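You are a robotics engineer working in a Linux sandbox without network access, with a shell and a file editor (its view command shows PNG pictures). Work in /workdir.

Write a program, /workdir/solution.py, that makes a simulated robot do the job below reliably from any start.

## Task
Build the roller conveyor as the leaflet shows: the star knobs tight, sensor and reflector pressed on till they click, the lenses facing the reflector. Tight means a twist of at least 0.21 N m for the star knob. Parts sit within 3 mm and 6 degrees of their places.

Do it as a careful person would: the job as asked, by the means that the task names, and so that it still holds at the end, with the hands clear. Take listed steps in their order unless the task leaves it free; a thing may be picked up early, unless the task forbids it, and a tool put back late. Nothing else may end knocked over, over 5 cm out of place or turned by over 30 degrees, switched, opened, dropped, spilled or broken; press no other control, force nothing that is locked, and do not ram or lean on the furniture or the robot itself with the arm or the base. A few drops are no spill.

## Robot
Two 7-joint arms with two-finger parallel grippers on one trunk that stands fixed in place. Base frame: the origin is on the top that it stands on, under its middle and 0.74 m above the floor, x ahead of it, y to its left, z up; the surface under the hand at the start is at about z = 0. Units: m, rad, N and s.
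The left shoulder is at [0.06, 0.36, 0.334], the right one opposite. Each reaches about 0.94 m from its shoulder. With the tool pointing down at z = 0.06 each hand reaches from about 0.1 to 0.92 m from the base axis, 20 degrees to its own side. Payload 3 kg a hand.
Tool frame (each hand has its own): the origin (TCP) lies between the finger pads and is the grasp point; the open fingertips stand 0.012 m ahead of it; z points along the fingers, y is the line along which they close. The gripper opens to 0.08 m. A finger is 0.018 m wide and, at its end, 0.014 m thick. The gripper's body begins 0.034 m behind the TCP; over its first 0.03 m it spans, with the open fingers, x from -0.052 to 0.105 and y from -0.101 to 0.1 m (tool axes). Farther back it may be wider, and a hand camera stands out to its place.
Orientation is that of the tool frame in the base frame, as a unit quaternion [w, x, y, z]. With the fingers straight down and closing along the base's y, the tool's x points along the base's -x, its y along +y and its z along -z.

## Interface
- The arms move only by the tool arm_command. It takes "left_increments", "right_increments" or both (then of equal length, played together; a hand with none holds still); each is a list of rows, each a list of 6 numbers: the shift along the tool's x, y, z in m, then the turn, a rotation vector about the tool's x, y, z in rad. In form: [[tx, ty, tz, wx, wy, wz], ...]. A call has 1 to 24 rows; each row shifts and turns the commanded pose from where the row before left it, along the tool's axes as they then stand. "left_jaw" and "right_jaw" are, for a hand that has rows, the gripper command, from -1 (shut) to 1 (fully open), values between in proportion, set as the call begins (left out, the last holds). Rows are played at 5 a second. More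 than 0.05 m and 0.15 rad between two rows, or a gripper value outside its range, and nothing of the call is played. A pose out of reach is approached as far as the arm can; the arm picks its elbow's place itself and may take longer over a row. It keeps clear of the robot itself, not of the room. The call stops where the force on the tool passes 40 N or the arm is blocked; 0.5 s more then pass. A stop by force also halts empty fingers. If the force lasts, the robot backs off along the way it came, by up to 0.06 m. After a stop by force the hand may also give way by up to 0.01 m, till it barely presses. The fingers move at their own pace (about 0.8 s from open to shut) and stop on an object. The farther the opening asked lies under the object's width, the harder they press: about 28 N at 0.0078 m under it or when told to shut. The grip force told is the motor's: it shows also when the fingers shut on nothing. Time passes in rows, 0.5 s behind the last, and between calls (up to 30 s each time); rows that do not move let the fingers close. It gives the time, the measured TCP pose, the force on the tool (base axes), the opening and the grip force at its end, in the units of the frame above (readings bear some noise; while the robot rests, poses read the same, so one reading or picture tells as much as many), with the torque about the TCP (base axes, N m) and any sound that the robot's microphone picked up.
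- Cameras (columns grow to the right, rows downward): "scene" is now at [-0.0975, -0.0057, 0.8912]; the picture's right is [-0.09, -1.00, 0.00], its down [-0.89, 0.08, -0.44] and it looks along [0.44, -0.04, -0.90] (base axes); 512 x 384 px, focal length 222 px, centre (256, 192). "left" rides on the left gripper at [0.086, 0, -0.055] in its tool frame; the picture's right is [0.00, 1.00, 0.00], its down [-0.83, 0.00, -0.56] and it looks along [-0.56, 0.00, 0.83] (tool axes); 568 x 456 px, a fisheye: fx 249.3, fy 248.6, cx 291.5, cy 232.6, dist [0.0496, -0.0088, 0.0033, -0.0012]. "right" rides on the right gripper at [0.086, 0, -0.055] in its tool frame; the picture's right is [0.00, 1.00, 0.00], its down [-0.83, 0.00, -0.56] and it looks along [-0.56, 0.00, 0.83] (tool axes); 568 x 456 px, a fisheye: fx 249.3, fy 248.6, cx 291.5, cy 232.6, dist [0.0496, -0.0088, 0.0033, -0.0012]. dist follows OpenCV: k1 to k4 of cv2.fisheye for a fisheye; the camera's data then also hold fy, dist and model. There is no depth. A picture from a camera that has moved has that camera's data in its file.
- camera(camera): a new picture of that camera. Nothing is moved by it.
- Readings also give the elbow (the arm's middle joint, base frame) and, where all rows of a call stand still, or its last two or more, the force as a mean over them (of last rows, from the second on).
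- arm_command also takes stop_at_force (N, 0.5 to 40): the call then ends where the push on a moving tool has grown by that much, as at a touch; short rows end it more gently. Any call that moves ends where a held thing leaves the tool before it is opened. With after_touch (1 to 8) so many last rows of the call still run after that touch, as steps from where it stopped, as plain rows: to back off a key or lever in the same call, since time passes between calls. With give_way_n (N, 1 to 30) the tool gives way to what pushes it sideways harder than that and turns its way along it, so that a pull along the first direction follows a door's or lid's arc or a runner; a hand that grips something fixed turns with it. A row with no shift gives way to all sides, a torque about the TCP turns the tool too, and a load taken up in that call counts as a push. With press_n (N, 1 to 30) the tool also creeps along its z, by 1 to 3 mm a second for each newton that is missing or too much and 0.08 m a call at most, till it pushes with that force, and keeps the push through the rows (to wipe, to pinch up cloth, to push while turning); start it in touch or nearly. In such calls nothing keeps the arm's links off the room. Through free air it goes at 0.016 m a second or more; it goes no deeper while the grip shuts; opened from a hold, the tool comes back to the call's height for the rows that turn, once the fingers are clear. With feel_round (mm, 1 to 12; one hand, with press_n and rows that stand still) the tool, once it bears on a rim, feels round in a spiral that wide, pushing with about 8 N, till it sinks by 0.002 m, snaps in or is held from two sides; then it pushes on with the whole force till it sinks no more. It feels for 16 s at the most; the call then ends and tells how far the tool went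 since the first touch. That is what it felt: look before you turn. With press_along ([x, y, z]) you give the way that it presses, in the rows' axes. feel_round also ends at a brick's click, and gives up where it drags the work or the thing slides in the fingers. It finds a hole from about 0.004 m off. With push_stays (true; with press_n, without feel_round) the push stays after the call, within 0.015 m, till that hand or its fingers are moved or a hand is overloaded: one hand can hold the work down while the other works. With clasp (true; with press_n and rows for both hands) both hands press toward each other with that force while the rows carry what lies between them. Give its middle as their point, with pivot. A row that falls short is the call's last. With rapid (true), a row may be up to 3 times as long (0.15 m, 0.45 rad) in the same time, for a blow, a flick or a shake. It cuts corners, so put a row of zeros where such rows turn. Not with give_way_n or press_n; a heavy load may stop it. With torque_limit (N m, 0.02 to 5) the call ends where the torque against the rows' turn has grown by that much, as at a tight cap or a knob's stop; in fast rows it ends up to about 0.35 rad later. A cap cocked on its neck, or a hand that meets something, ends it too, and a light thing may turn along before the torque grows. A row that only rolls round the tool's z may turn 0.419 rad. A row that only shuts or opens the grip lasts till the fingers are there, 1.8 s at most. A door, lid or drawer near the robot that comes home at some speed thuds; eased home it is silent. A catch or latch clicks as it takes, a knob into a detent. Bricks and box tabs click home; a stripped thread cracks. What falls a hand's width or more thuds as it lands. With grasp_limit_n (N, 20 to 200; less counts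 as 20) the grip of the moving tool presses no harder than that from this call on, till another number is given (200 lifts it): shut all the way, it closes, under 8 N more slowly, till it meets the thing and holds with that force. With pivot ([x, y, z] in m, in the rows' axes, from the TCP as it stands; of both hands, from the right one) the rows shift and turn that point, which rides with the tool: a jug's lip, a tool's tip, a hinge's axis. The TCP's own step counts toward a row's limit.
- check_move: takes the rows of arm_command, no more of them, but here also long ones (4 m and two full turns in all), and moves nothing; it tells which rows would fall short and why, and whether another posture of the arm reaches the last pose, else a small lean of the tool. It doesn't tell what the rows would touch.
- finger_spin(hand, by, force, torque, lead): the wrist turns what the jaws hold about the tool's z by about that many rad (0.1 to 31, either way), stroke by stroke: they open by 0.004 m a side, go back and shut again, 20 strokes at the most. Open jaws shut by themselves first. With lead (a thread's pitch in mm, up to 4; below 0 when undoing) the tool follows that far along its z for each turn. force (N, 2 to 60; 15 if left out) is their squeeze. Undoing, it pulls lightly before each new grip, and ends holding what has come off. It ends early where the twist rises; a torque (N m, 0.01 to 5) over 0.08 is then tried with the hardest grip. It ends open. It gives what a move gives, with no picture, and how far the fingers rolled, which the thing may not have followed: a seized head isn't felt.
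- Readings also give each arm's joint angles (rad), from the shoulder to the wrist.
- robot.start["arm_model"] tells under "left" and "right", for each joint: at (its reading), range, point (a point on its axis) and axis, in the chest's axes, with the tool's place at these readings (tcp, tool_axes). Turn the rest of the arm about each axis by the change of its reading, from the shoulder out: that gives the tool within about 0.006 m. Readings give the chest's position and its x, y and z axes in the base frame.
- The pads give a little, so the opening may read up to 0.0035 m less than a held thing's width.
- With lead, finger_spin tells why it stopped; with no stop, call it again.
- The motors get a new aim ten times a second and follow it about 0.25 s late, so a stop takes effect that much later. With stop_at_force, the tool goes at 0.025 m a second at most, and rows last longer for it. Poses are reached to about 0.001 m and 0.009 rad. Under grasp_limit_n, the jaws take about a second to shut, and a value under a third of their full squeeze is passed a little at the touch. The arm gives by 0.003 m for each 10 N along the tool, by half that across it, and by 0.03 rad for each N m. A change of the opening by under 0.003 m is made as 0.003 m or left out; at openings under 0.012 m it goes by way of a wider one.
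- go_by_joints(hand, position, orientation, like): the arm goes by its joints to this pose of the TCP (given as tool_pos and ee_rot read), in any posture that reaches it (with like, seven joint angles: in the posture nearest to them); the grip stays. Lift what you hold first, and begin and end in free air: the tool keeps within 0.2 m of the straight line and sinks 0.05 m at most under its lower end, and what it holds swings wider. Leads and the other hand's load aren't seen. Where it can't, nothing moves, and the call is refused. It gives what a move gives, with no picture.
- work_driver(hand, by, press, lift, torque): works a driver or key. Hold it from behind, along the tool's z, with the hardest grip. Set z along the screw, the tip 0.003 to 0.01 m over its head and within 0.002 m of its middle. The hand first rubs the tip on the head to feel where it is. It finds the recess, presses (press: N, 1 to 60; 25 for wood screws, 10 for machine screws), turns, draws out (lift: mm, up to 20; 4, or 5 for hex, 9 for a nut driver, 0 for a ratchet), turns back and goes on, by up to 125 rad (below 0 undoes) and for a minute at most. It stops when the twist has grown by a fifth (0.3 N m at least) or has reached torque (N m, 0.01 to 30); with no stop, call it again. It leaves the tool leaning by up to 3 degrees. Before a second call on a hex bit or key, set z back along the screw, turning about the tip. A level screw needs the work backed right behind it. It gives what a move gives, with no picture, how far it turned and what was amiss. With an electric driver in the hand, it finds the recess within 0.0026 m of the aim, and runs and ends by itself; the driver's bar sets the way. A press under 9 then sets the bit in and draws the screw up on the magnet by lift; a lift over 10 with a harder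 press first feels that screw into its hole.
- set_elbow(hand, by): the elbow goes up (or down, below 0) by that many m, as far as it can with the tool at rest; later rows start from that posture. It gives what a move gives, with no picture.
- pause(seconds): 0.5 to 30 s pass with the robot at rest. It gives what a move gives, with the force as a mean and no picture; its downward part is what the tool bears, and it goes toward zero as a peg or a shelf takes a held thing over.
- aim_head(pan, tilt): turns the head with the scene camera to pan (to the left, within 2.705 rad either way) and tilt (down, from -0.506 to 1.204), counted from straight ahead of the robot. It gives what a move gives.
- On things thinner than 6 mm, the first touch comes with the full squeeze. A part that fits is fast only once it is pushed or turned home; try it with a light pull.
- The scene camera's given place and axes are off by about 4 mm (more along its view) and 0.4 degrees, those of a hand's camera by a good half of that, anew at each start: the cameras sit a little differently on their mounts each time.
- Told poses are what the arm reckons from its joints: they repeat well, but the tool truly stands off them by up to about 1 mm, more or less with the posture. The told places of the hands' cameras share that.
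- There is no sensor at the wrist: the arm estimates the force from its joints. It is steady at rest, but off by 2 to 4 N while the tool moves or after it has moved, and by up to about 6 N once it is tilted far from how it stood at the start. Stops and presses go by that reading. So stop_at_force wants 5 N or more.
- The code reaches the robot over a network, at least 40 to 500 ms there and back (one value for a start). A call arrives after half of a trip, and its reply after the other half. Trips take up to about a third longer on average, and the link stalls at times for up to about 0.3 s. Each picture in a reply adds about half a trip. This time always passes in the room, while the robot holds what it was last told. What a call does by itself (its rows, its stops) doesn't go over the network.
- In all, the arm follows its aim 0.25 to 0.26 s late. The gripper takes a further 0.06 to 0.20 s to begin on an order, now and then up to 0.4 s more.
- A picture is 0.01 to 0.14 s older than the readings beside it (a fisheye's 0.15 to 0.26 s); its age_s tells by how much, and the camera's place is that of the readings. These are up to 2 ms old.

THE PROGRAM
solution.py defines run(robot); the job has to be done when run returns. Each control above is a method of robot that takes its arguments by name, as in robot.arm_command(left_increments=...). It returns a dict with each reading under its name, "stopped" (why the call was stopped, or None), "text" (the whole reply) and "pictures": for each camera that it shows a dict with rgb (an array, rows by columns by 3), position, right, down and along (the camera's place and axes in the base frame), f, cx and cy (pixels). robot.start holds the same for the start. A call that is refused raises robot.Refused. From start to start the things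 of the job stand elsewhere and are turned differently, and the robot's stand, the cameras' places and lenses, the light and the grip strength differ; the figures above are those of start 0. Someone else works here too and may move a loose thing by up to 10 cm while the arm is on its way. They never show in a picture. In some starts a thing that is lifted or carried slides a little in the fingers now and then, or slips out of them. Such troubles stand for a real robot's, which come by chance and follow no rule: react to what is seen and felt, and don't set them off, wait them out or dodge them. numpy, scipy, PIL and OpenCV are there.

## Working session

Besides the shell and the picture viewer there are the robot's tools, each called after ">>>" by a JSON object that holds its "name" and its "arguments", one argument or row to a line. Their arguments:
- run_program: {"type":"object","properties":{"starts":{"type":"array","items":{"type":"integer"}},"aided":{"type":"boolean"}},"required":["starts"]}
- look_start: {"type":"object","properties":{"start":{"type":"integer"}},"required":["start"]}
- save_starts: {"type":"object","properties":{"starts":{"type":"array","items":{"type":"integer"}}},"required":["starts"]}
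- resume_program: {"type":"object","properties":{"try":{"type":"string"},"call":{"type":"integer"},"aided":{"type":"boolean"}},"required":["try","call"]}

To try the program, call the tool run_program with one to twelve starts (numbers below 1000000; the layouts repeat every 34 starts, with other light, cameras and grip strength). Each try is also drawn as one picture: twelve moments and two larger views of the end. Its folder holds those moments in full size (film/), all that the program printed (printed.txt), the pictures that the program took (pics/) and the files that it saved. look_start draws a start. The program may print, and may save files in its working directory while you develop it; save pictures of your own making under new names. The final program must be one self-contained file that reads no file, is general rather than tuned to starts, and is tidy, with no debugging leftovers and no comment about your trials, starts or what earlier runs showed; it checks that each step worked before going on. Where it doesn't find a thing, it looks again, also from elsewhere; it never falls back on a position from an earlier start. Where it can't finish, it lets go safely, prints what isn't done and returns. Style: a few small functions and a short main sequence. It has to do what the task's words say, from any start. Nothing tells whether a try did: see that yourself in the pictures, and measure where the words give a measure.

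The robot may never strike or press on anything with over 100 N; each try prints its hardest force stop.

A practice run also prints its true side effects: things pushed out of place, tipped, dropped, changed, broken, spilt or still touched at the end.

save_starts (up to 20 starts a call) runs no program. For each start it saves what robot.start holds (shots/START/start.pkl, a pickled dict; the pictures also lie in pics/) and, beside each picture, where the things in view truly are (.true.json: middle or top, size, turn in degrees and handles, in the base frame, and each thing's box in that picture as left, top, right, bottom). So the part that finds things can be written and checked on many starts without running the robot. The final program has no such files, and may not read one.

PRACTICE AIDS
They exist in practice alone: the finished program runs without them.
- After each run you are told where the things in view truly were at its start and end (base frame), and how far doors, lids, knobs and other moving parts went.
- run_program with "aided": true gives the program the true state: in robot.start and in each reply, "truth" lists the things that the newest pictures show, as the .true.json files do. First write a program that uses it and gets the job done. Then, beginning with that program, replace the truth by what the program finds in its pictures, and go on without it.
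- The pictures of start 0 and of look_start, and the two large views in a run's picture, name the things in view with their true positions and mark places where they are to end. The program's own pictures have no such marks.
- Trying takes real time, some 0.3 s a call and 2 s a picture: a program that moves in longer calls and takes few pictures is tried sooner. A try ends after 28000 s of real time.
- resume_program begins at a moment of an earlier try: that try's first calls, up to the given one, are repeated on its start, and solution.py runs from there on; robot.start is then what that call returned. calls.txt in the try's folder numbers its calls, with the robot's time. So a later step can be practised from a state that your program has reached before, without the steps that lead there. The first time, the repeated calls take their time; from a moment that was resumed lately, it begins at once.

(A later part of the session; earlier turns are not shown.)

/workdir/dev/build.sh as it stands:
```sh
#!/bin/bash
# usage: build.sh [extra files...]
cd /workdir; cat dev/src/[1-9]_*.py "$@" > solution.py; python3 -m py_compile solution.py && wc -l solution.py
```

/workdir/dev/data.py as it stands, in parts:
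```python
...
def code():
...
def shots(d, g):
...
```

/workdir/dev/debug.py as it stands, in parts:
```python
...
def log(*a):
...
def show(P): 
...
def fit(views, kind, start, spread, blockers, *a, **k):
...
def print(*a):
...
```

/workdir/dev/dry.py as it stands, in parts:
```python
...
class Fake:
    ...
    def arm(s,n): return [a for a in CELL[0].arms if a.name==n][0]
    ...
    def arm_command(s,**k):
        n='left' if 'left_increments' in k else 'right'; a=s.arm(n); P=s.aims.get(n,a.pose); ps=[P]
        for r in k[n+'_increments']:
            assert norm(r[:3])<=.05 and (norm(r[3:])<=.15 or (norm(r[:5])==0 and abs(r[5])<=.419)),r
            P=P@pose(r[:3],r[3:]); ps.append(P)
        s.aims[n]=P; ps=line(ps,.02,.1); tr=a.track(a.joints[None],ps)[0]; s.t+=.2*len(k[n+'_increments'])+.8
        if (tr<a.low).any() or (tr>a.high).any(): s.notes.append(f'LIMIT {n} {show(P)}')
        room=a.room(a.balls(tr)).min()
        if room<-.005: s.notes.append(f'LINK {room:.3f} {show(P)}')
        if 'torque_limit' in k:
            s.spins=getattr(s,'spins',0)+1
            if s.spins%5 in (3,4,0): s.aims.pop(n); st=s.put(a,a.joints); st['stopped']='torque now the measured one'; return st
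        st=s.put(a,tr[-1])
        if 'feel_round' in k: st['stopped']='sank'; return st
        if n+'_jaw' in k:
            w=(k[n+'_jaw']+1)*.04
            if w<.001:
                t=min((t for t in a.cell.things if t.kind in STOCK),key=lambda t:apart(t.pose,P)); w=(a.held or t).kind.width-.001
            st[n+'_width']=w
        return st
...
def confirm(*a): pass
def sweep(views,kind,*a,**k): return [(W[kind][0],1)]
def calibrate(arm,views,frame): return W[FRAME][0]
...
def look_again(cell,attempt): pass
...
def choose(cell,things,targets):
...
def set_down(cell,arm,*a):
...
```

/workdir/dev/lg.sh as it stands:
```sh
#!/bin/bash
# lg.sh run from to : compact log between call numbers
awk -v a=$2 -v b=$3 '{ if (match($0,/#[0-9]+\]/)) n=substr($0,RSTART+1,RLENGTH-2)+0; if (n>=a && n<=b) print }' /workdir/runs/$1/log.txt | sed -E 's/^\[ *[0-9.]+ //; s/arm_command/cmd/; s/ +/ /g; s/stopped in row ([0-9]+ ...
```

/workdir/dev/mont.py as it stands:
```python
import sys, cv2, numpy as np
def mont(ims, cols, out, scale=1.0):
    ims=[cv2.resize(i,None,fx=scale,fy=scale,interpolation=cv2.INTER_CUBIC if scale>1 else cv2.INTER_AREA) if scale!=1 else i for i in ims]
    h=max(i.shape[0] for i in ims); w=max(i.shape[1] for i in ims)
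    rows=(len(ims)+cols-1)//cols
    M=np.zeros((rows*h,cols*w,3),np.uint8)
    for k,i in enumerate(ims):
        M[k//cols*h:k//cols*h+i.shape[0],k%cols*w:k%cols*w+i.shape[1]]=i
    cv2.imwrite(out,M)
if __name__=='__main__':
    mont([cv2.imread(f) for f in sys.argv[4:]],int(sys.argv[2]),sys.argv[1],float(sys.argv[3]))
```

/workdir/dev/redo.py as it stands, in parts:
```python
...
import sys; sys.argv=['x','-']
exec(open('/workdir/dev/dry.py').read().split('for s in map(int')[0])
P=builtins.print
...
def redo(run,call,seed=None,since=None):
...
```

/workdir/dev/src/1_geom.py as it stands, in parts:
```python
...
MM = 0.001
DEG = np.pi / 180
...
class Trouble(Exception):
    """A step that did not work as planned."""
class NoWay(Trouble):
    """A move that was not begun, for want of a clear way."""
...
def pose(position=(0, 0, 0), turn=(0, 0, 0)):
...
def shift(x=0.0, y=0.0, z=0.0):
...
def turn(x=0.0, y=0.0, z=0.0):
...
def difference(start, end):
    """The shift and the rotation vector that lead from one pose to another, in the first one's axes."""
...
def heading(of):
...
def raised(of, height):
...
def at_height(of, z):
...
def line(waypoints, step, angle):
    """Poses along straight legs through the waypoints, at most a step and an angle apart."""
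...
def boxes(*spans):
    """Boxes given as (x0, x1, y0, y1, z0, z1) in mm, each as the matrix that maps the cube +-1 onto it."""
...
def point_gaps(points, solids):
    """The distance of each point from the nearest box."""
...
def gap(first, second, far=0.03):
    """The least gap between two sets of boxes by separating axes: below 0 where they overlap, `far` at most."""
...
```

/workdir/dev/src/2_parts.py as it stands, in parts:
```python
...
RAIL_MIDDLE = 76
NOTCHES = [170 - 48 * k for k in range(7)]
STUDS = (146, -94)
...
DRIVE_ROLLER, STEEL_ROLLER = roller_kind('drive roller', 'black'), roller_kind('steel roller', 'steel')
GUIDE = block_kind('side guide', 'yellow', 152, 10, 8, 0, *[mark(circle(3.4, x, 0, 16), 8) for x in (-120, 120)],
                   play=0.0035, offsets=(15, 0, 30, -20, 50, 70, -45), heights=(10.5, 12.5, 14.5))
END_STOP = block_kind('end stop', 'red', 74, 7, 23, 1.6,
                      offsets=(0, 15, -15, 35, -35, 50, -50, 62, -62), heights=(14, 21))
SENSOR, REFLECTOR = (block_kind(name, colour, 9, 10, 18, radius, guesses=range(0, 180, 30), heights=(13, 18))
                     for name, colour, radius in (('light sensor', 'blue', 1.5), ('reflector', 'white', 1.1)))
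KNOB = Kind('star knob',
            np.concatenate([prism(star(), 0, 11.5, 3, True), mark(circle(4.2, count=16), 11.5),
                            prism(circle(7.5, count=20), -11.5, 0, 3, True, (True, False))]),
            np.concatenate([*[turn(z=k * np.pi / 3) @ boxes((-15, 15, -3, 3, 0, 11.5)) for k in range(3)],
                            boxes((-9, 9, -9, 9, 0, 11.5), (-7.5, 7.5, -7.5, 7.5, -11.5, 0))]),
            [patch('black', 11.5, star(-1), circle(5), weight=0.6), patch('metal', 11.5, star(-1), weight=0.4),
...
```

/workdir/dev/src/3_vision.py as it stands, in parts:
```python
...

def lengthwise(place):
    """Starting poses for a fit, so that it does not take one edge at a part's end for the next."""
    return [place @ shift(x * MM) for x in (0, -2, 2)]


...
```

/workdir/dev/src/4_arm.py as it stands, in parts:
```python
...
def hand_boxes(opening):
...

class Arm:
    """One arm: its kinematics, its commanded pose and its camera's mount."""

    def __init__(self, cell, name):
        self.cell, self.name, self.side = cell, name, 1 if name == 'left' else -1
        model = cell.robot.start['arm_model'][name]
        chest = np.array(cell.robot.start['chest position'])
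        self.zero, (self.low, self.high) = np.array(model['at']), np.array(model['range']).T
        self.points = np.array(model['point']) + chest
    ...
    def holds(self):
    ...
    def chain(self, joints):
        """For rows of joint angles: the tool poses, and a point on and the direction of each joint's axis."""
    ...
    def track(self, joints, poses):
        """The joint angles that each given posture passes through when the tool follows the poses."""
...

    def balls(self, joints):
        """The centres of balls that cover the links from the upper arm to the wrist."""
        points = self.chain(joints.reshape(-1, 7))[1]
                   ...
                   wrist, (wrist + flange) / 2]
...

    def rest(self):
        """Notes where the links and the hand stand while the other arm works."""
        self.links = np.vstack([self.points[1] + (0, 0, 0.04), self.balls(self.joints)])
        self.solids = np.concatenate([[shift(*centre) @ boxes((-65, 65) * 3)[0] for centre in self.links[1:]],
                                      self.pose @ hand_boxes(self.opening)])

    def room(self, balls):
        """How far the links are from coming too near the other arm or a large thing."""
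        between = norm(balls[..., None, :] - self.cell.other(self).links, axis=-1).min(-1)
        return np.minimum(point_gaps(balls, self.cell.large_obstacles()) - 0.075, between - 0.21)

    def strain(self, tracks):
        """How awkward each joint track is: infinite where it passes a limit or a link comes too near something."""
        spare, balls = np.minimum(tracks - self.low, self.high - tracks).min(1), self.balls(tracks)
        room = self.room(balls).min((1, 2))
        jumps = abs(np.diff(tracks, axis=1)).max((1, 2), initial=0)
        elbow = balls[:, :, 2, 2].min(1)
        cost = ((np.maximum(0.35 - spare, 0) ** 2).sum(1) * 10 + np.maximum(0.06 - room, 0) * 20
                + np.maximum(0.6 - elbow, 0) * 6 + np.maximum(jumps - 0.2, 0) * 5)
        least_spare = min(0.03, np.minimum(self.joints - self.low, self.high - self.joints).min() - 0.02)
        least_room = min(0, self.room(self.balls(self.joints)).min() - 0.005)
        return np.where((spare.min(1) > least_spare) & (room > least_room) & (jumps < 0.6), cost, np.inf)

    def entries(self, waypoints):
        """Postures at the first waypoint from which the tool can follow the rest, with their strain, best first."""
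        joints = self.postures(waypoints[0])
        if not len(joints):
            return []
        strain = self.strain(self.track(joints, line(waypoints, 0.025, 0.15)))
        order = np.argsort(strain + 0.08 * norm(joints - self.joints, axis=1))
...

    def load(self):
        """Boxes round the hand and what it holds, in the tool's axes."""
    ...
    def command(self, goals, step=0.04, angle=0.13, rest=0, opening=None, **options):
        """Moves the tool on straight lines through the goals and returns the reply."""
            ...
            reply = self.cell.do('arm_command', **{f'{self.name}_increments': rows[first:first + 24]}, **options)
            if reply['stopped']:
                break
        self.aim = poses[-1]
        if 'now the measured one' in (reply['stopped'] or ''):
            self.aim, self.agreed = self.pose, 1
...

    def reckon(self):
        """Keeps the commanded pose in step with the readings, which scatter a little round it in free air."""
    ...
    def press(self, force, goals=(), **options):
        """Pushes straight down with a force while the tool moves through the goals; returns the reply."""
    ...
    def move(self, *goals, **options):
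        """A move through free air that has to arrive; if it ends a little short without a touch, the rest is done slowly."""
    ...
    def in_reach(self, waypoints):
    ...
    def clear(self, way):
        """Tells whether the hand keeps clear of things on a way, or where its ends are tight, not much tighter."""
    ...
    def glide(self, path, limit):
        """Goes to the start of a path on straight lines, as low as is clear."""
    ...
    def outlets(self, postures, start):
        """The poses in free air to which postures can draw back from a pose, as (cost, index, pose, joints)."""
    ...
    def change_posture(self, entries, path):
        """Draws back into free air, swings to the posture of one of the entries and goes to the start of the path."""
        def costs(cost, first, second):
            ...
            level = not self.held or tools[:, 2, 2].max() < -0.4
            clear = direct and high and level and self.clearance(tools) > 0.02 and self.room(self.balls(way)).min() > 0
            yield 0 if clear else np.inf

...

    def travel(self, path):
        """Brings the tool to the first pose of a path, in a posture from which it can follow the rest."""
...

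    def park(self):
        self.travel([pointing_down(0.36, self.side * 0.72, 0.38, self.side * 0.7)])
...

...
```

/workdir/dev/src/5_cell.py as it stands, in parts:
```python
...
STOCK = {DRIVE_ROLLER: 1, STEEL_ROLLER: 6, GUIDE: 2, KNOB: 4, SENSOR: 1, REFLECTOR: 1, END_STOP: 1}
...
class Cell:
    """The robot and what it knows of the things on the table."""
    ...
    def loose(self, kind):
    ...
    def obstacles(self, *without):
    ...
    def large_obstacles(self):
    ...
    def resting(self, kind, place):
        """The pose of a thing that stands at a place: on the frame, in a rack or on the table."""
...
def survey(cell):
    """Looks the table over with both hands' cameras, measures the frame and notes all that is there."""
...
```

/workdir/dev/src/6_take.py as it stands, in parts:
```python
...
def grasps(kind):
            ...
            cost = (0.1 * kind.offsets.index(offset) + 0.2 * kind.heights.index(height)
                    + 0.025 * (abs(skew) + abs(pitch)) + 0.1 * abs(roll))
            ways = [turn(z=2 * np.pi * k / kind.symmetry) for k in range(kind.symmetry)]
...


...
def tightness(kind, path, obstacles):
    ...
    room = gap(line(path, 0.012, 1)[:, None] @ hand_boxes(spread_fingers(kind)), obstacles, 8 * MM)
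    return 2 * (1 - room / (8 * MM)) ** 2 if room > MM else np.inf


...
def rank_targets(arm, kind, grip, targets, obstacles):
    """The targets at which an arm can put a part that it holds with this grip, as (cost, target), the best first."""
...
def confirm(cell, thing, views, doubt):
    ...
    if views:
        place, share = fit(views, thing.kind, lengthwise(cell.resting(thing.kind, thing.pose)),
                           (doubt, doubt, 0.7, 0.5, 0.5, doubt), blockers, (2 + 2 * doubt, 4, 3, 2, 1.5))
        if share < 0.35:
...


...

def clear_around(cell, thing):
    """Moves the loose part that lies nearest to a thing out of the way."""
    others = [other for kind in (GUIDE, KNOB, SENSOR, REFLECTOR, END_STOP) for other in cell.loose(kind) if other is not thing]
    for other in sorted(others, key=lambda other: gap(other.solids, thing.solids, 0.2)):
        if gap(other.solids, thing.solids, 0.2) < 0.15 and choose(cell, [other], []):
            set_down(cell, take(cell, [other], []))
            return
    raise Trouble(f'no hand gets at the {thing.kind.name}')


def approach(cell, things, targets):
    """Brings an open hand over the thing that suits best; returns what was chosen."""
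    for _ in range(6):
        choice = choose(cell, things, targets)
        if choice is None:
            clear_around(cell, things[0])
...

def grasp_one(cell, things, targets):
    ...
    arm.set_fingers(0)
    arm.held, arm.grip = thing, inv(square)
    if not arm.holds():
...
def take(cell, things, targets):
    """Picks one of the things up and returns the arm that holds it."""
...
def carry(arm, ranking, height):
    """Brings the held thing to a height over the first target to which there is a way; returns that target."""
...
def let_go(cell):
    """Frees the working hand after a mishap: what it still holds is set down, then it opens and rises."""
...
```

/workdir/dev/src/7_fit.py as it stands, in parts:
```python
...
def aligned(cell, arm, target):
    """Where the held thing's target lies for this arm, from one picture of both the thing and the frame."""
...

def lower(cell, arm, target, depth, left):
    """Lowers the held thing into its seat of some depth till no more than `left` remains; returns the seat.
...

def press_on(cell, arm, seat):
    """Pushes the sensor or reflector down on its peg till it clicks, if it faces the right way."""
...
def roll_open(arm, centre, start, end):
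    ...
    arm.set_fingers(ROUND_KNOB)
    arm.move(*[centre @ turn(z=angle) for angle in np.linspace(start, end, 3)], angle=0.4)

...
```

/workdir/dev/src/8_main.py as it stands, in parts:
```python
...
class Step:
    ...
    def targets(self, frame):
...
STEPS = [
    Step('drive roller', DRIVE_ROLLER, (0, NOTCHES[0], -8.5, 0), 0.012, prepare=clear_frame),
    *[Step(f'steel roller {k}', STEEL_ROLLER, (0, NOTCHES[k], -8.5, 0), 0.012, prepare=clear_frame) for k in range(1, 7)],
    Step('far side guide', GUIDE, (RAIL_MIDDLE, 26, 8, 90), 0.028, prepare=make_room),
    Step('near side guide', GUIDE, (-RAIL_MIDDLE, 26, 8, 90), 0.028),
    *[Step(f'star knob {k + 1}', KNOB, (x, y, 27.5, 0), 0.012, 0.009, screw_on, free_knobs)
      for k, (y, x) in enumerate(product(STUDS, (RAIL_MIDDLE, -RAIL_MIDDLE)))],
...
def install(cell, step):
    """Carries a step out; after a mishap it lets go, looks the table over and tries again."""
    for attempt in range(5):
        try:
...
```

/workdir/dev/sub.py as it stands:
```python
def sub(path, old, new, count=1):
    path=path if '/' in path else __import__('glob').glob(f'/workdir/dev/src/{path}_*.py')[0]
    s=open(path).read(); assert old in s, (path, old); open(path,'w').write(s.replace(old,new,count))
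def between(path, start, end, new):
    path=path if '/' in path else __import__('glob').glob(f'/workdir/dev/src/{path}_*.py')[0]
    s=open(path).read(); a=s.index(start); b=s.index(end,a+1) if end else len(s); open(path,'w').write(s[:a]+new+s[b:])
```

```bash
cd /workdir && dev/lg.sh 029_start48 451 464 170 | grep -v "find\|check" | head -16; python3 - <<'E'
import pickle
S=pickle.load(open('runs/029_start48/shots.pkl','rb'))
for n in (83,88,89,90,94,99,100,101): print(n,[(t['centre'],t['tilt']) for t in S[n]['truth'] or [] if t['name']=='star knob' and -.1<t['centre'][1]<.05])
E
cat dev/crop.py | head -12
```

```text
#451] look right 88
#451] STEP star knob 3
#453] cmd right 14  [463.4 -37.2 142.7] F [-0.5 -1.4 -0.1] T -0.22 w 0.0365 
#454] look right 89
#456] cmd right 13  [463.8 -65.8 142.9] F [-0.8 0.6 -0.2] T -0.15 w 0.0365 
#457] look right 90
#457] fit star knob [89, 90] [ 1.65 -0.2 11.97][-1.92 -0.07 23.42] 0.28 ERR [ -5.7 -23.4 9.3] yaw -9.6 tilt 1.9/90
#459] cmd right 24  [ 358.6 -720.3 381.3] F [-1.2 -0.8 -0.1] T -0.25 w 0.0365 
#460] cmd right 1  [ 359. -719.8 380.3] F [-0.7 -0.4 -0.7] T -0.24 w 0.0365 
#461] cmd left 1 {left_jaw: -0.09999999999999987} [360.9 720.1 378.4] F [ 0.9 -0.9 0.4] T 0.0 w 0.0358 
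#462] go_by_joints left 0  [359. 128.5 199.6] F [ 0.6 -0.2 -0.2] T 0.1 w 0.0358 {like: array([ 1.84, -0.78, -1.26, 2.7 , -0.93, 0.99, -0.43]), off: 0.06}
#464] cmd left 7  [327.2 322.8 82. ] F [ 2.8 0.7 -0.2] T 0.04 w 0.0358 
83 [([0.481, -0.028, 0.09], 90)]
88 [([0.481, -0.028, 0.09], 90)]
89 [([0.481, -0.028, 0.09], 90)]
90 [([0.481, -0.028, 0.09], 90)]
94 [([0.481, -0.028, 0.09], 90), ([0.483, -0.052, 0.115], 0)]
99 [([0.482, -0.028, 0.09], 90)]
100 [([0.482, -0.028, 0.09], 90)]
101 [([0.482, -0.028, 0.09], 90)]
"""crop.py out cols x0 x1 y0 y1 scale dir looks... : montage of crops of numbered looks"""
import sys,glob,os,cv2,numpy as np
sys.path.insert(0,'/workdir/dev')
from mont import mont
cols=int(sys.argv[1]); x0,x1,y0,y1=map(int,sys.argv[2].split(',')); sc=float(sys.argv[3]); ims=[]
for a in sys.argv[4:]:
    if not a.lstrip('-').isdigit():
        files=sorted((f for f in glob.glob(a+'/pics/*.png') if not os.path.basename(f).startswith('000')),key=lambda f:int(os.path.basename(f).split('_')[0])); continue
    im=cv2.imread(files[int(a)])[y0:y1,x0:x1]
    im=cv2.resize((255*(im/255.)**0.7).astype(np.uint8),None,fx=sc,fy=sc,interpolation=cv2.INTER_CUBIC if sc>1 else cv2.INTER_AREA)
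    cv2.putText(im,a,(3,14),0,.5,(255,0,255),1); ims.append(im)
mont(ims,cols,'/workdir/v/a.png')
```

```bash
cd /workdir && for s in 74 49 53 56; do grep -B1 "PRINT.*no longer" runs/029_start$s/log.txt | grep fit | cut -c1-150; done; grep "find steel" runs/029_start53/log.txt | sed -E 's/\[ *-?[0-9.]+ +-?[0-9.]+ +(-?[0-9.]+) *\]'"'"'/ y\1/g; s/ +/ /g' | cut -c1-330; python3 - <<'E'
import pickle
for s in (52,53):
    S=pickle.load(open(f'runs/029_start{s}/shots.pkl','rb'))
    print([(t['centre']) for t in S[-1]['truth'] or [] if t['name']=='star knob'])
E
```

```text
[ 122.6 #70]    fit steel roller [17] [ 1.62  0.52 -0.08][ 0.01  0.13 -2.08] 0.35 ERR [ 1.4  3.8 -0.1] yaw 0.1 tilt 0.1/0
[ 163.1 #85]    fit steel roller [17] [-0.69 -1.5   0.17][0.   0.05 1.14] 0.31 ERR [0.5 1.7 0.2] yaw -1.3 tilt 0.0/0
[ 111.9 #69]    fit steel roller [18] [ 0.76 -1.45  0.54][-0.02 -0.12  0.99] 0.29 ERR [-0.8  2.1  0.5] yaw 2.4 tilt 0.1/0
[ 224.7 #133]    fit steel roller [36] [ 0.77 -0.15 -0.19][0.01 0.16 0.39] 0.29 ERR [-1.9 -0.9 -0.2] yaw -2.0 tilt 0.2/0
[ 292.3 #160]    fit steel roller [42] [ 2.82  1.   -0.15][ 0.01  0.02 -0.13] 0.28 ERR [ 0.1 -0.6 -0.1] yaw -2.2 tilt 0.0/0
[ 118.6 #73]    fit steel roller [17, 18] [-0.05 -0.05  0.67][0.08 0.2  0.03] 0.34 ERR [2.3 3.6 0.7] yaw -0.2 tilt 0.2/0
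[ 647.5 #369]    fit star knob [80] [-0.62 -0.33 -0.04][ 0.02 -0.01  0.15] 0.05 ERR [  0.9 -57.   -0.5] yaw -2.7 tilt 0.0/0
[ 61.8 #45] find steel roller [0, 1, 5, 6] ['[ 416.68 -297.92 17.39] y125.91, '[581.62 361.7 21.08] y73.84, '[ 489.94 -240.89 20.36] y125.66, '[537.38 373.75 21.15] y74.99, '[ 452.52 -267.96 19.58] y125.12, '[445.75 399.04 22.16] y75.77]
[ 138.9 #89] find steel roller [19, 20, 21, 22] ['[ 417.01 -297.98 18. ] y125.8, '[ 491.19 -244.07 18.09] y125.18, '[ 453.73 -270.99 18.53] y125.56, '[449.37 401.26 19.07] y74.33, '[583.86 361.22 20.19] y71.65, '[537.1 373.37 21.55] y74.3]
[ 253.1 #153] find steel roller [37, 38, 39, 40] ['[ 417.22 -298.01 18.02] y125.79, '[ 453.33 -269.9 17.98] y125.19, '[ 490.8 -242.77 19.15] y126.06, '[584.67 360.96 20.45] y71.96]
[ 319.9 #179] find steel roller [43, 44, 45, 46] ['[ 417.33 -298.05 18.36] y125.93, '[ 453.74 -270.7 18.42] y125.61, '[ 490.72 -243.66 18.97] y126.15, '[582.93 363.5 19.91] y73.21]
[[0.483, -0.051, 0.087], [0.483, 0.189, 0.087], [0.331, -0.051, 0.087], [0.331, 0.189, 0.087]]
[[0.331, -0.051, 0.087], [0.331, 0.189, 0.087], [0.483, 0.189, 0.087], [0.483, -0.051, 0.087]]
```

```bash
cd /workdir && grep -n "def shots" -A12 dev/data.py; cat > /tmp/e.py <<'E'
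import sys; sys.path.insert(0,'/workdir/dev')
from data import *
exec(code())
import glob
np.set_printoptions(precision=1,suppress=True,linewidth=200)
K={k.name:k for k in STOCK}
def err(name,place,truth):
    t=min([t for t in truth if t['name']==name],key=lambda t:norm(place[:3,3]-t['centre']))
    e=(place[:3,3]-t['centre'])*1000@place[:3,:3]; return np.r_[e,(heading(place)/DEG-t['yaw']+15)%30-15]
res={}
for d in sorted(glob.glob('runs/029_start*'))[int(sys.argv[1])::2]:
    S=pickle.load(open(d+'/shots.pkl','rb')); V=None
    for n,s in enumerate(S):
        for name,start,place,share,blk,spread in s['fits']:
            if tuple(spread)==(3,3,.7,.5,.5,3) and name=='steel roller':
                V=V or shots(d,globals()); v=V[n]; k=K[name]
                var={'old':(lengthwise(start),(8,4,3,2,1.5)),
                     'reach':(lengthwise(start),(14,10,7,4,3,2,1.5)),
                     'side':([start@shift(x*MM,y*MM) for x,y in ((0,0),(-2,0),(2,0),(0,-3),(0,3))],(8,4,3,2,1.5)),
                     'grid':([start@shift(x*MM,y*MM) for x in (0,-2.5,2.5) for y in (0,-2.5,2.5)],(8,4,3,2,1.5)),
                     'both':([start@shift(x*MM,y*MM) for x in (0,-2.5,2.5) for y in (0,-2.5,2.5)],(12,8,6,4,3,2,1.5))}
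                for key,(st,re) in var.items():
                    p,sh=fit([v],k,st,spread,np.float64(blk),re); res.setdefault(key,[]).append(np.r_[sh,err(name,p,s['truth'])])
                break
pickle.dump(res,open(f'/tmp/res{sys.argv[1]}.pkl','wb'))
E
(OMP_NUM_THREADS=1 python3 /tmp/e.py 0 & OMP_NUM_THREADS=1 python3 /tmp/e.py 1; wait); python3 - <<'E'
import pickle,numpy as np
np.set_printoptions(precision=2,suppress=True,linewidth=200)
a,b=[pickle.load(open(f'/tmp/res{i}.pkl','rb')) for i in (0,1)]
for k in a:
    r=np.array(a[k]+b[k]); print(k,len(r),'share',np.sort(r[:,0])[:8],np.median(r[:,0]).round(2),'rms',np.sqrt((r[:,1:]**2).mean(0)),'max',abs(r[:,1:]).max(0))
E
```

```text
27:def shots(d, g):
28-    import cv2, os
29-    S=pickle.load(open(d+'/shots.pkl','rb')); st=pickle.load(open(d+'/state.pkl','rb')); V=[]
30-    files=sorted((f for f in glob.glob(d+'/pics/*.png') if not os.path.basename(f).startswith('000')),key=lambda f:int(os.path.basename(f).split('_')[0]))[-len(S):]
31-    for s,f in zip(S,files):
32-        p=s['pic']
33-        if 'rgb' in p: p['rgb']=cv2.imdecode(p['rgb'],1)
34-        else: p['rgb']=cv2.imread(f)[:,:,::-1].copy()
35-        v=g['View'](p,(s['tool'] if st['mounts'][0][0,3]>.05 else g['told_camera'](p))@st['mounts'][s['name']=='right'],s['tool']@np.concatenate([g['finger_boxes'](s['width']),g['HAND']]))
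36-        v.fits=s['fits']; v.tool=s['tool']; v.truth=s.get('truth'); V.append(v)
37-    return V,stTraceback (most recent call last):
  File "/tmp/e.py", line 16, in <module>
    V=V or shots(d,globals()); v=V[n]; k=K[name]
                                 ~^^^
IndexError: tuple index out of range
Traceback (most recent call last):
  File "/tmp/e.py", line 16, in <module>
    V=V or shots(d,globals()); v=V[n]; k=K[name]
                                 ~^^^
IndexError: tuple index out of range
Traceback (most recent call last):
  File "<stdin>", line 3, in <module>
FileNotFoundError: [Errno 2] No such file or directory: '/tmp/res0.pkl'
```

```bash
cd /workdir && sed -i 's/V or shots(d,globals());/V or shots(d,globals())[0];/' /tmp/e.py; cat > /tmp/r.py <<'E'
import pickle,numpy as np
np.set_printoptions(precision=2,suppress=True,linewidth=200)
a,b=[pickle.load(open(f'/tmp/res{i}.pkl','rb')) for i in (0,1)]
for k in a:
    r=np.array(a[k]+b[k]); print(k,len(r),'share',np.sort(r[:,0])[:8],np.median(r[:,0]).round(2),'rms',np.sqrt((r[:,1:]**2).mean(0)),'max',abs(r[:,1:]).max(0))
E
(OMP_NUM_THREADS=1 python3 /tmp/e.py 0 & OMP_NUM_THREADS=1 python3 /tmp/e.py 1; wait); python3 /tmp/r.py
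```

```text
old 82 share [0.28 0.29 0.31 0.35 0.37 0.39 0.4  0.4 ] 0.58 rms [1.07 0.91 0.39 0.53] max [2.4  4.2  0.94 2.17]
reach 82 share [0.35 0.4  0.4  0.42 0.42 0.44 0.46 0.46] 0.59 rms [1.23 0.79 0.41 0.45] max [4.02 3.77 1.03 2.35]
side 82 share [0.4  0.43 0.43 0.43 0.43 0.46 0.47 0.47] 0.6 rms [1.07 0.51 0.37 0.32] max [3.21 1.04 0.94 0.72]
grid 82 share [0.4  0.42 0.43 0.45 0.46 0.47 0.47 0.47] 0.6 rms [1.1  0.51 0.38 0.32] max [2.51 1.05 1.01 0.91]
both 82 share [0.4  0.4  0.44 0.44 0.44 0.48 0.48 0.48] 0.6 rms [1.14 0.5  0.41 0.31] max [4.28 1.04 0.99 0.76]
```

```bash
cd /workdir && PYTHONPATH=dev python3 - <<'E'
from sub import *
between('4','    def balls(self, joints):','    def entries(','''    def rest(self):
        """Notes where the links and the hand stand while the other arm works."""
        self.links = np.vstack([self.points[1] + (0, 0, 0.04), *link_centres(self.chain(self.joints[None])[1])])
        self.solids = np.concatenate([[shift(*centre) @ boxes((-65, 65) * 3)[0] for centre in self.links[1:]],
                                      self.pose @ hand_boxes(self.opening)])

    def room(self, joints):
        """For rows of joint angles: how far the arm is from coming too near the other arm, a large thing or itself."""
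        _, points, axes = self.chain(joints)
        balls = link_centres(points)
        between = norm(balls[:, :, None] - self.cell.other(self).links, axis=3).min(2)
        wrist = points[:, 5] - self.side * 0.085 * axes[:, 5] - points[:, 1]
        fold = norm(wrist - np.clip((wrist * axes[:, 1]).sum(1, keepdims=True), -0.075, 0.075) * axes[:, 1], axis=1)
        around = np.minimum(point_gaps(balls, self.cell.large_obstacles()) - 0.075, between - 0.21)
        return np.minimum(around.min(1), 2 * (fold - 0.14))

    def strain(self, tracks):
        """How awkward each joint track is: infinite where it passes a limit or a link comes too near something."""
        spare, joints = np.minimum(tracks - self.low, self.high - tracks).min(1), tracks.reshape(-1, 7)
        room = self.room(joints).reshape(len(tracks), -1).min(1)
        elbow = self.chain(joints)[1][:, 3, 2].reshape(len(tracks), -1).min(1)
        jumps = abs(np.diff(tracks, axis=1)).max((1, 2), initial=0)
        cost = ((np.maximum(0.35 - spare, 0) ** 2).sum(1) * 10 + np.maximum(0.06 - room, 0) * 20
                + np.maximum(0.6 - elbow, 0) * 6 + np.maximum(jumps - 0.2, 0) * 5)
        least_spare = min(0.03, np.minimum(self.joints - self.low, self.high - self.joints).min() - 0.02)
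        least_room = min(0, self.room(self.joints[None])[0] - 0.005)
        return np.where((spare.min(1) > least_spare) & (room > least_room) & (jumps < 0.6), cost, np.inf)

''')
sub('4','class Arm:','''def link_centres(points):
    """The centres of balls that cover an arm from the upper arm to the wrist, from the points on its joints' axes."""
    shoulder, upper, elbow, wrist, flange = (points[:, k] for k in (0, 2, 3, 4, 6))
    return np.stack([(shoulder + 2 * upper) / 3, upper, elbow, (2 * elbow + wrist) / 3, (elbow + 2 * wrist) / 3,
                     wrist, (wrist + flange) / 2], 1)


class Arm:''')
sub('4','self.room(self.balls(way)).min() > 0','self.room(way).min() > 0')
sub('dev/dry.py','a.room(a.balls(tr)).min()','a.room(tr).min()')
sub('4','''            if reply['stopped']:
                break
        self.aim = poses[-1]
        if 'now the measured one' in (reply['stopped'] or ''):''','''            if reply['stopped'] or 'out of reach' in reply['text']:
                break
        self.aim = poses[-1]
        if 'now the measured one' in (reply['stopped'] or '') or 'out of reach' in reply['text']:''')
between('4','    def travel(','    def park(','''    def cornered(self):
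        return not any(self.in_reach([gate]) for _, _, gate, _ in self.outlets(self.joints[None], self.aim))

    def unwind(self):
        """Eases the arm's posture by the small move that helps most."""
        def costs(goal):
            joints = self.track(self.joints[None], line([self.aim, goal], 0.02, 0.15))[:, -1:]
            yield self.strain(joints)[0] + 10 * max(0.2 - goal[2, 3], 0)
            yield 0 if self.clear([self.aim, goal]) and self.in_reach([goal]) else np.inf

        steps, spins = (0, 0.03, -0.03), [(0, 0, 0), *0.3 * np.eye(3), *-0.3 * np.eye(3)]
        goals = [shift(x, y, z) @ self.aim @ turn(*spin) for x, y, z, spin in product(steps, steps, steps[:2], spins)]
        for _, goal in islice(ranked((goal, costs(goal)) for goal in goals[1:]), 1):
            self.command([goal], stop_at_force=15)
            self.reckon()

    def reach(self, path):
        """Tries to get to the start of a path: as the arm stands if that is easy, else by way of another posture."""
        if self.glide(path, 0.6):
            return True
        entries = self.entries(path)[:16]
        eased = entries and (self.glide(path, entries[0][1] + 0.5) or self.change_posture(entries, path))
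        return eased or self.glide(path, np.inf)

    def travel(self, path):
        """Brings the tool to the first pose of a path, in a posture from which it can follow the rest."""
        for _ in range(5):
            if self.reach(path):
                return
            if not self.cornered():
                break
            self.unwind()
        self.shunned.append(path[0])
        raise NoWay(f'the {self.name} arm finds no way to {path[0][:3, 3].round(3)}')

''')
between('3','def lengthwise(','def sweep(','''def beside(place, across=(0,)):
    """Starting poses for a fit, so that it does not take one edge of a part for the next."""
    return [place @ shift(x * MM, y * MM) for x, y in product((0, -2, 2), across)]


''')
sub('6','''        place, share = fit(views, thing.kind, lengthwise(cell.resting(thing.kind, thing.pose)),
                           (doubt, doubt, 0.7, 0.5, 0.5, doubt), blockers, (2 + 2 * doubt, 4, 3, 2, 1.5))''',
'''        starts = beside(cell.resting(thing.kind, thing.pose), (0, -2.5, 2.5) if doubt > 2 else (0,))
        place, share = fit(views, thing.kind, starts, (doubt, doubt, 0.7, 0.5, 0.5, doubt), blockers,
                           (2 + 2 * doubt, 4, 3, 2, 1.5))''')
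sub('6','lengthwise(','beside('); sub('7','lengthwise(','beside(')
sub('6','return 2 * (1 - room / (8 * MM)) ** 2 if room > MM else np.inf','return 2 * (1 - room / (8 * MM)) ** 2 + 4 * (room < MM) if room > -MM else np.inf')
sub('6','+ 0.025 * (abs(skew) + abs(pitch)) +','+ 0.07 * abs(skew) + 0.025 * abs(pitch) +')
sub('6','arm.held, arm.grip = thing, inv(square)','arm.held, arm.grip = thing, inv(square if arm.width < thing.kind.width + 0.4 * MM else grasp)')
between('6','def clear_around(','def approach(','''def clear_around(cell, thing):
    """Moves a loose part out of the way that keeps the hands from a thing."""
    others = [other for kind in (GUIDE, KNOB, SENSOR, REFLECTOR, END_STOP) for other in cell.loose(kind)
              if other is not thing and gap(other.solids, thing.solids, 0.2) < 0.12]
    for other in sorted(others, key=lambda other: gap(other.solids, thing.solids, 0.2))[:3]:
        cell.things.remove(other)
        helps = choose(cell, [thing], [])
        cell.things.append(other)
        if helps and choose(cell, [other], []):
            set_down(cell, take(cell, [other], []))
            return
    raise Trouble(f'no hand gets at the {thing.kind.name}')


''')
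between('7','def lower(','def press_on(','''def feel_in(arm):
    """Feels round for the seat; tells whether the held thing sank into it or is caught in it."""
    before = arm.pose
    reply = arm.press(8, rest=2, feel_round=2.5)
    return 'sank' in (reply['stopped'] or '') or norm((arm.pose - before)[:2, 3]) < MM


def lower(cell, arm, target, depth, left):
    """Lowers the held thing into its seat of some depth till no more than `left` remains; returns the seat.

    A knob's thread takes so little of its stud that the feel counts for more than the height.
    """
    kind = arm.held.kind
    for _ in range(3):
        arm.move(raised(aligned(cell, arm, target) @ inv(arm.grip), depth + 0.003), rest=1, stop_at_force=10)
        seat = aligned(cell, arm, target)
        tool = seat @ inv(arm.grip)
        arm.command([raised(tool, depth + 0.001), raised(tool, -0.002)], step=0.002, stop_at_force=8)
        felt = arm.holds() and arm.pose[2, 3] - tool[2, 3] > left and feel_in(arm)
        if not arm.holds():
            raise Trouble(f'the {kind.name} has left the fingers')
        if arm.pose[2, 3] - tool[2, 3] < left + 0.003 * (felt and kind is KNOB):
            return seat
        arm.move(at_height(arm.aim, tool[2, 3] + depth + 0.012), rest=1)
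    raise Trouble(f'the {kind.name} does not go in')


''')
sub('7','''    arm.move(*[centre @ turn(z=angle) for angle in np.linspace(start, end, 3)], angle=0.4)''',
'''    arm.reckon()
    first, *rest = (centre @ turn(z=angle) for angle in np.linspace(start, end, 3))
    arm.move(*line([arm.aim, first], 1, 0.13)[1:], *rest, angle=0.4)''')
sub('8','0.012, 0.009, screw_on','0.012, 0.0069, screw_on')
sub('8','range(5)','range(7)')
E
grep -n "lengthwise\|balls(" dev/src/*.py dev/*.py | grep -v "^dev/\(m_\|t_\)" | cut -c1-120; dev/build.sh dev/debug.py
cat > /tmp/p.py <<'E'
exec(open('/workdir/dev/redo.py').read())
_u=Arm.unwind
def u(s):
    a=s.aim; _u(s); P('unwind',difference(a,s.aim)*[1000,1000,1000,57,57,57],s.joints,s.room(s.joints[None]))
Arm.unwind=u
for args in (('029_start49',318,[0.7,-0.04,0.48,2.49,0.04,0.68,-3.45],278),('029_start54',412,[1.87, -0.81, -1.22, 2.74, -0.94, 1.01, 0.87],403)):
    c=redo(*args); a=c.arms[1]; t0=time.time(); P(a.room(a.joints[None]))
    try: a.park(); P('ok',time.time()-t0,c.robot.notes)
    except Trouble as e: P(e)
c=redo('029_start102',161); r=choose(c,c.loose(STEEL_ROLLER)[1:],STEPS[5].targets(c.frame.pose)); P(r and show(r[0].pose@r[2]))
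E
OMP_NUM_THREADS=1 python3 /tmp/p.py
```

```text
dev/dry_extra.py:9:                way=np.linspace(self.joints,j,40); print('   ',j,round(st,2),self.clearance(self.chai
1753 solution.py
[0.06]
unwind [  1.57   0.39 -29.96 -17.1    0.     0.  ] [ 0.78  0.15  0.25  2.42 -0.67  0.45 -3.1 ] [0.07]
ok 2.0050015449523926 []
[-0.01]
unwind [ -9.65 -41.32 -30.04   0.    17.09  -0.  ] [ 2.07 -0.68 -1.73  2.72 -0.93  0.95  0.67] [0.04]
ok 1.8896729946136475 ['LINK -0.009 [ 327.3 -194.8   85.1][  44.52 -156.9     6.9 ]']
[ 481.27 -381.39   24.86][128.1  126.17  -0.31]
```

```bash
cd /workdir; cp -r dev/src dev/src_bak7; mkdir -p /tmp/dry; (OMP_NUM_THREADS=1 nohup python3 dev/dry.py - $(seq 0 2 33) > /tmp/dry/a.txt 2>&1 & OMP_NUM_THREADS=1 nohup python3 dev/dry.py - $(seq 1 2 33) > /tmp/dry/b.txt 2>&1 &) ; sleep 5; python3 dev/crop.py 3 140,440,60,360 1.4 runs/029_start102 105 runs/029_start48 89 90
```

```text
(no output)
```

View /workdir/v/a.png

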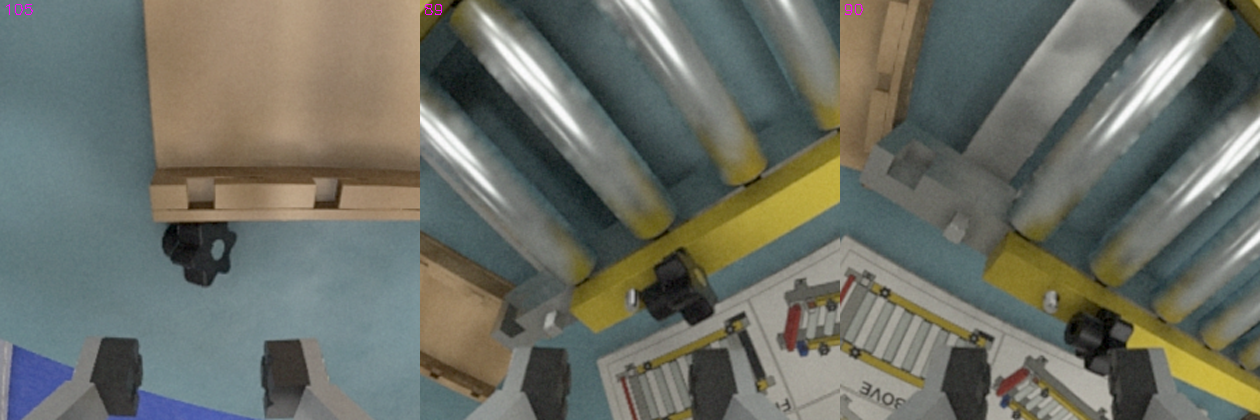

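```bash
cd /workdir && cat > /tmp/m.py <<'E'


def small_truth(cell):
    tr = cell.state.get('truth')
    if isinstance(tr, dict): tr = tr.get('things', tr)
    return [(t['name'], np.round(np.array(t['centre']) * 1000), t['tilt']) for t in tr or [] if t['tilt'] > 5 and 'roller' not in t['name']]
def run(robot):
    cell = Cell(robot); survey(cell); n = 0
    for step in [STEPS[k] for k in (13, 9, 14, 10, 15, 13, 11, 14, 12, 15, 13, 9, 14, 10)]:
        log('STEP', step.name)
        try:
            things = cell.loose(step.kind)
            if not things: continue
            targets = step.targets(cell.frame.pose)
            arm = take(cell, things, targets)
            carry(arm, rank_targets(arm, step.kind, arm.grip, targets, cell.obstacles(arm.held)), 0.06)
            set_down(cell, arm)
        except Trouble as trouble:
            log('PRINT', step.name, trouble)
            try: let_go(cell); look_again(cell, 0)
            except Trouble as trouble: log('PRINT', trouble)
E
dev/build.sh /tmp/m.py dev/debug.py
```

```text
1774 solution.py
```

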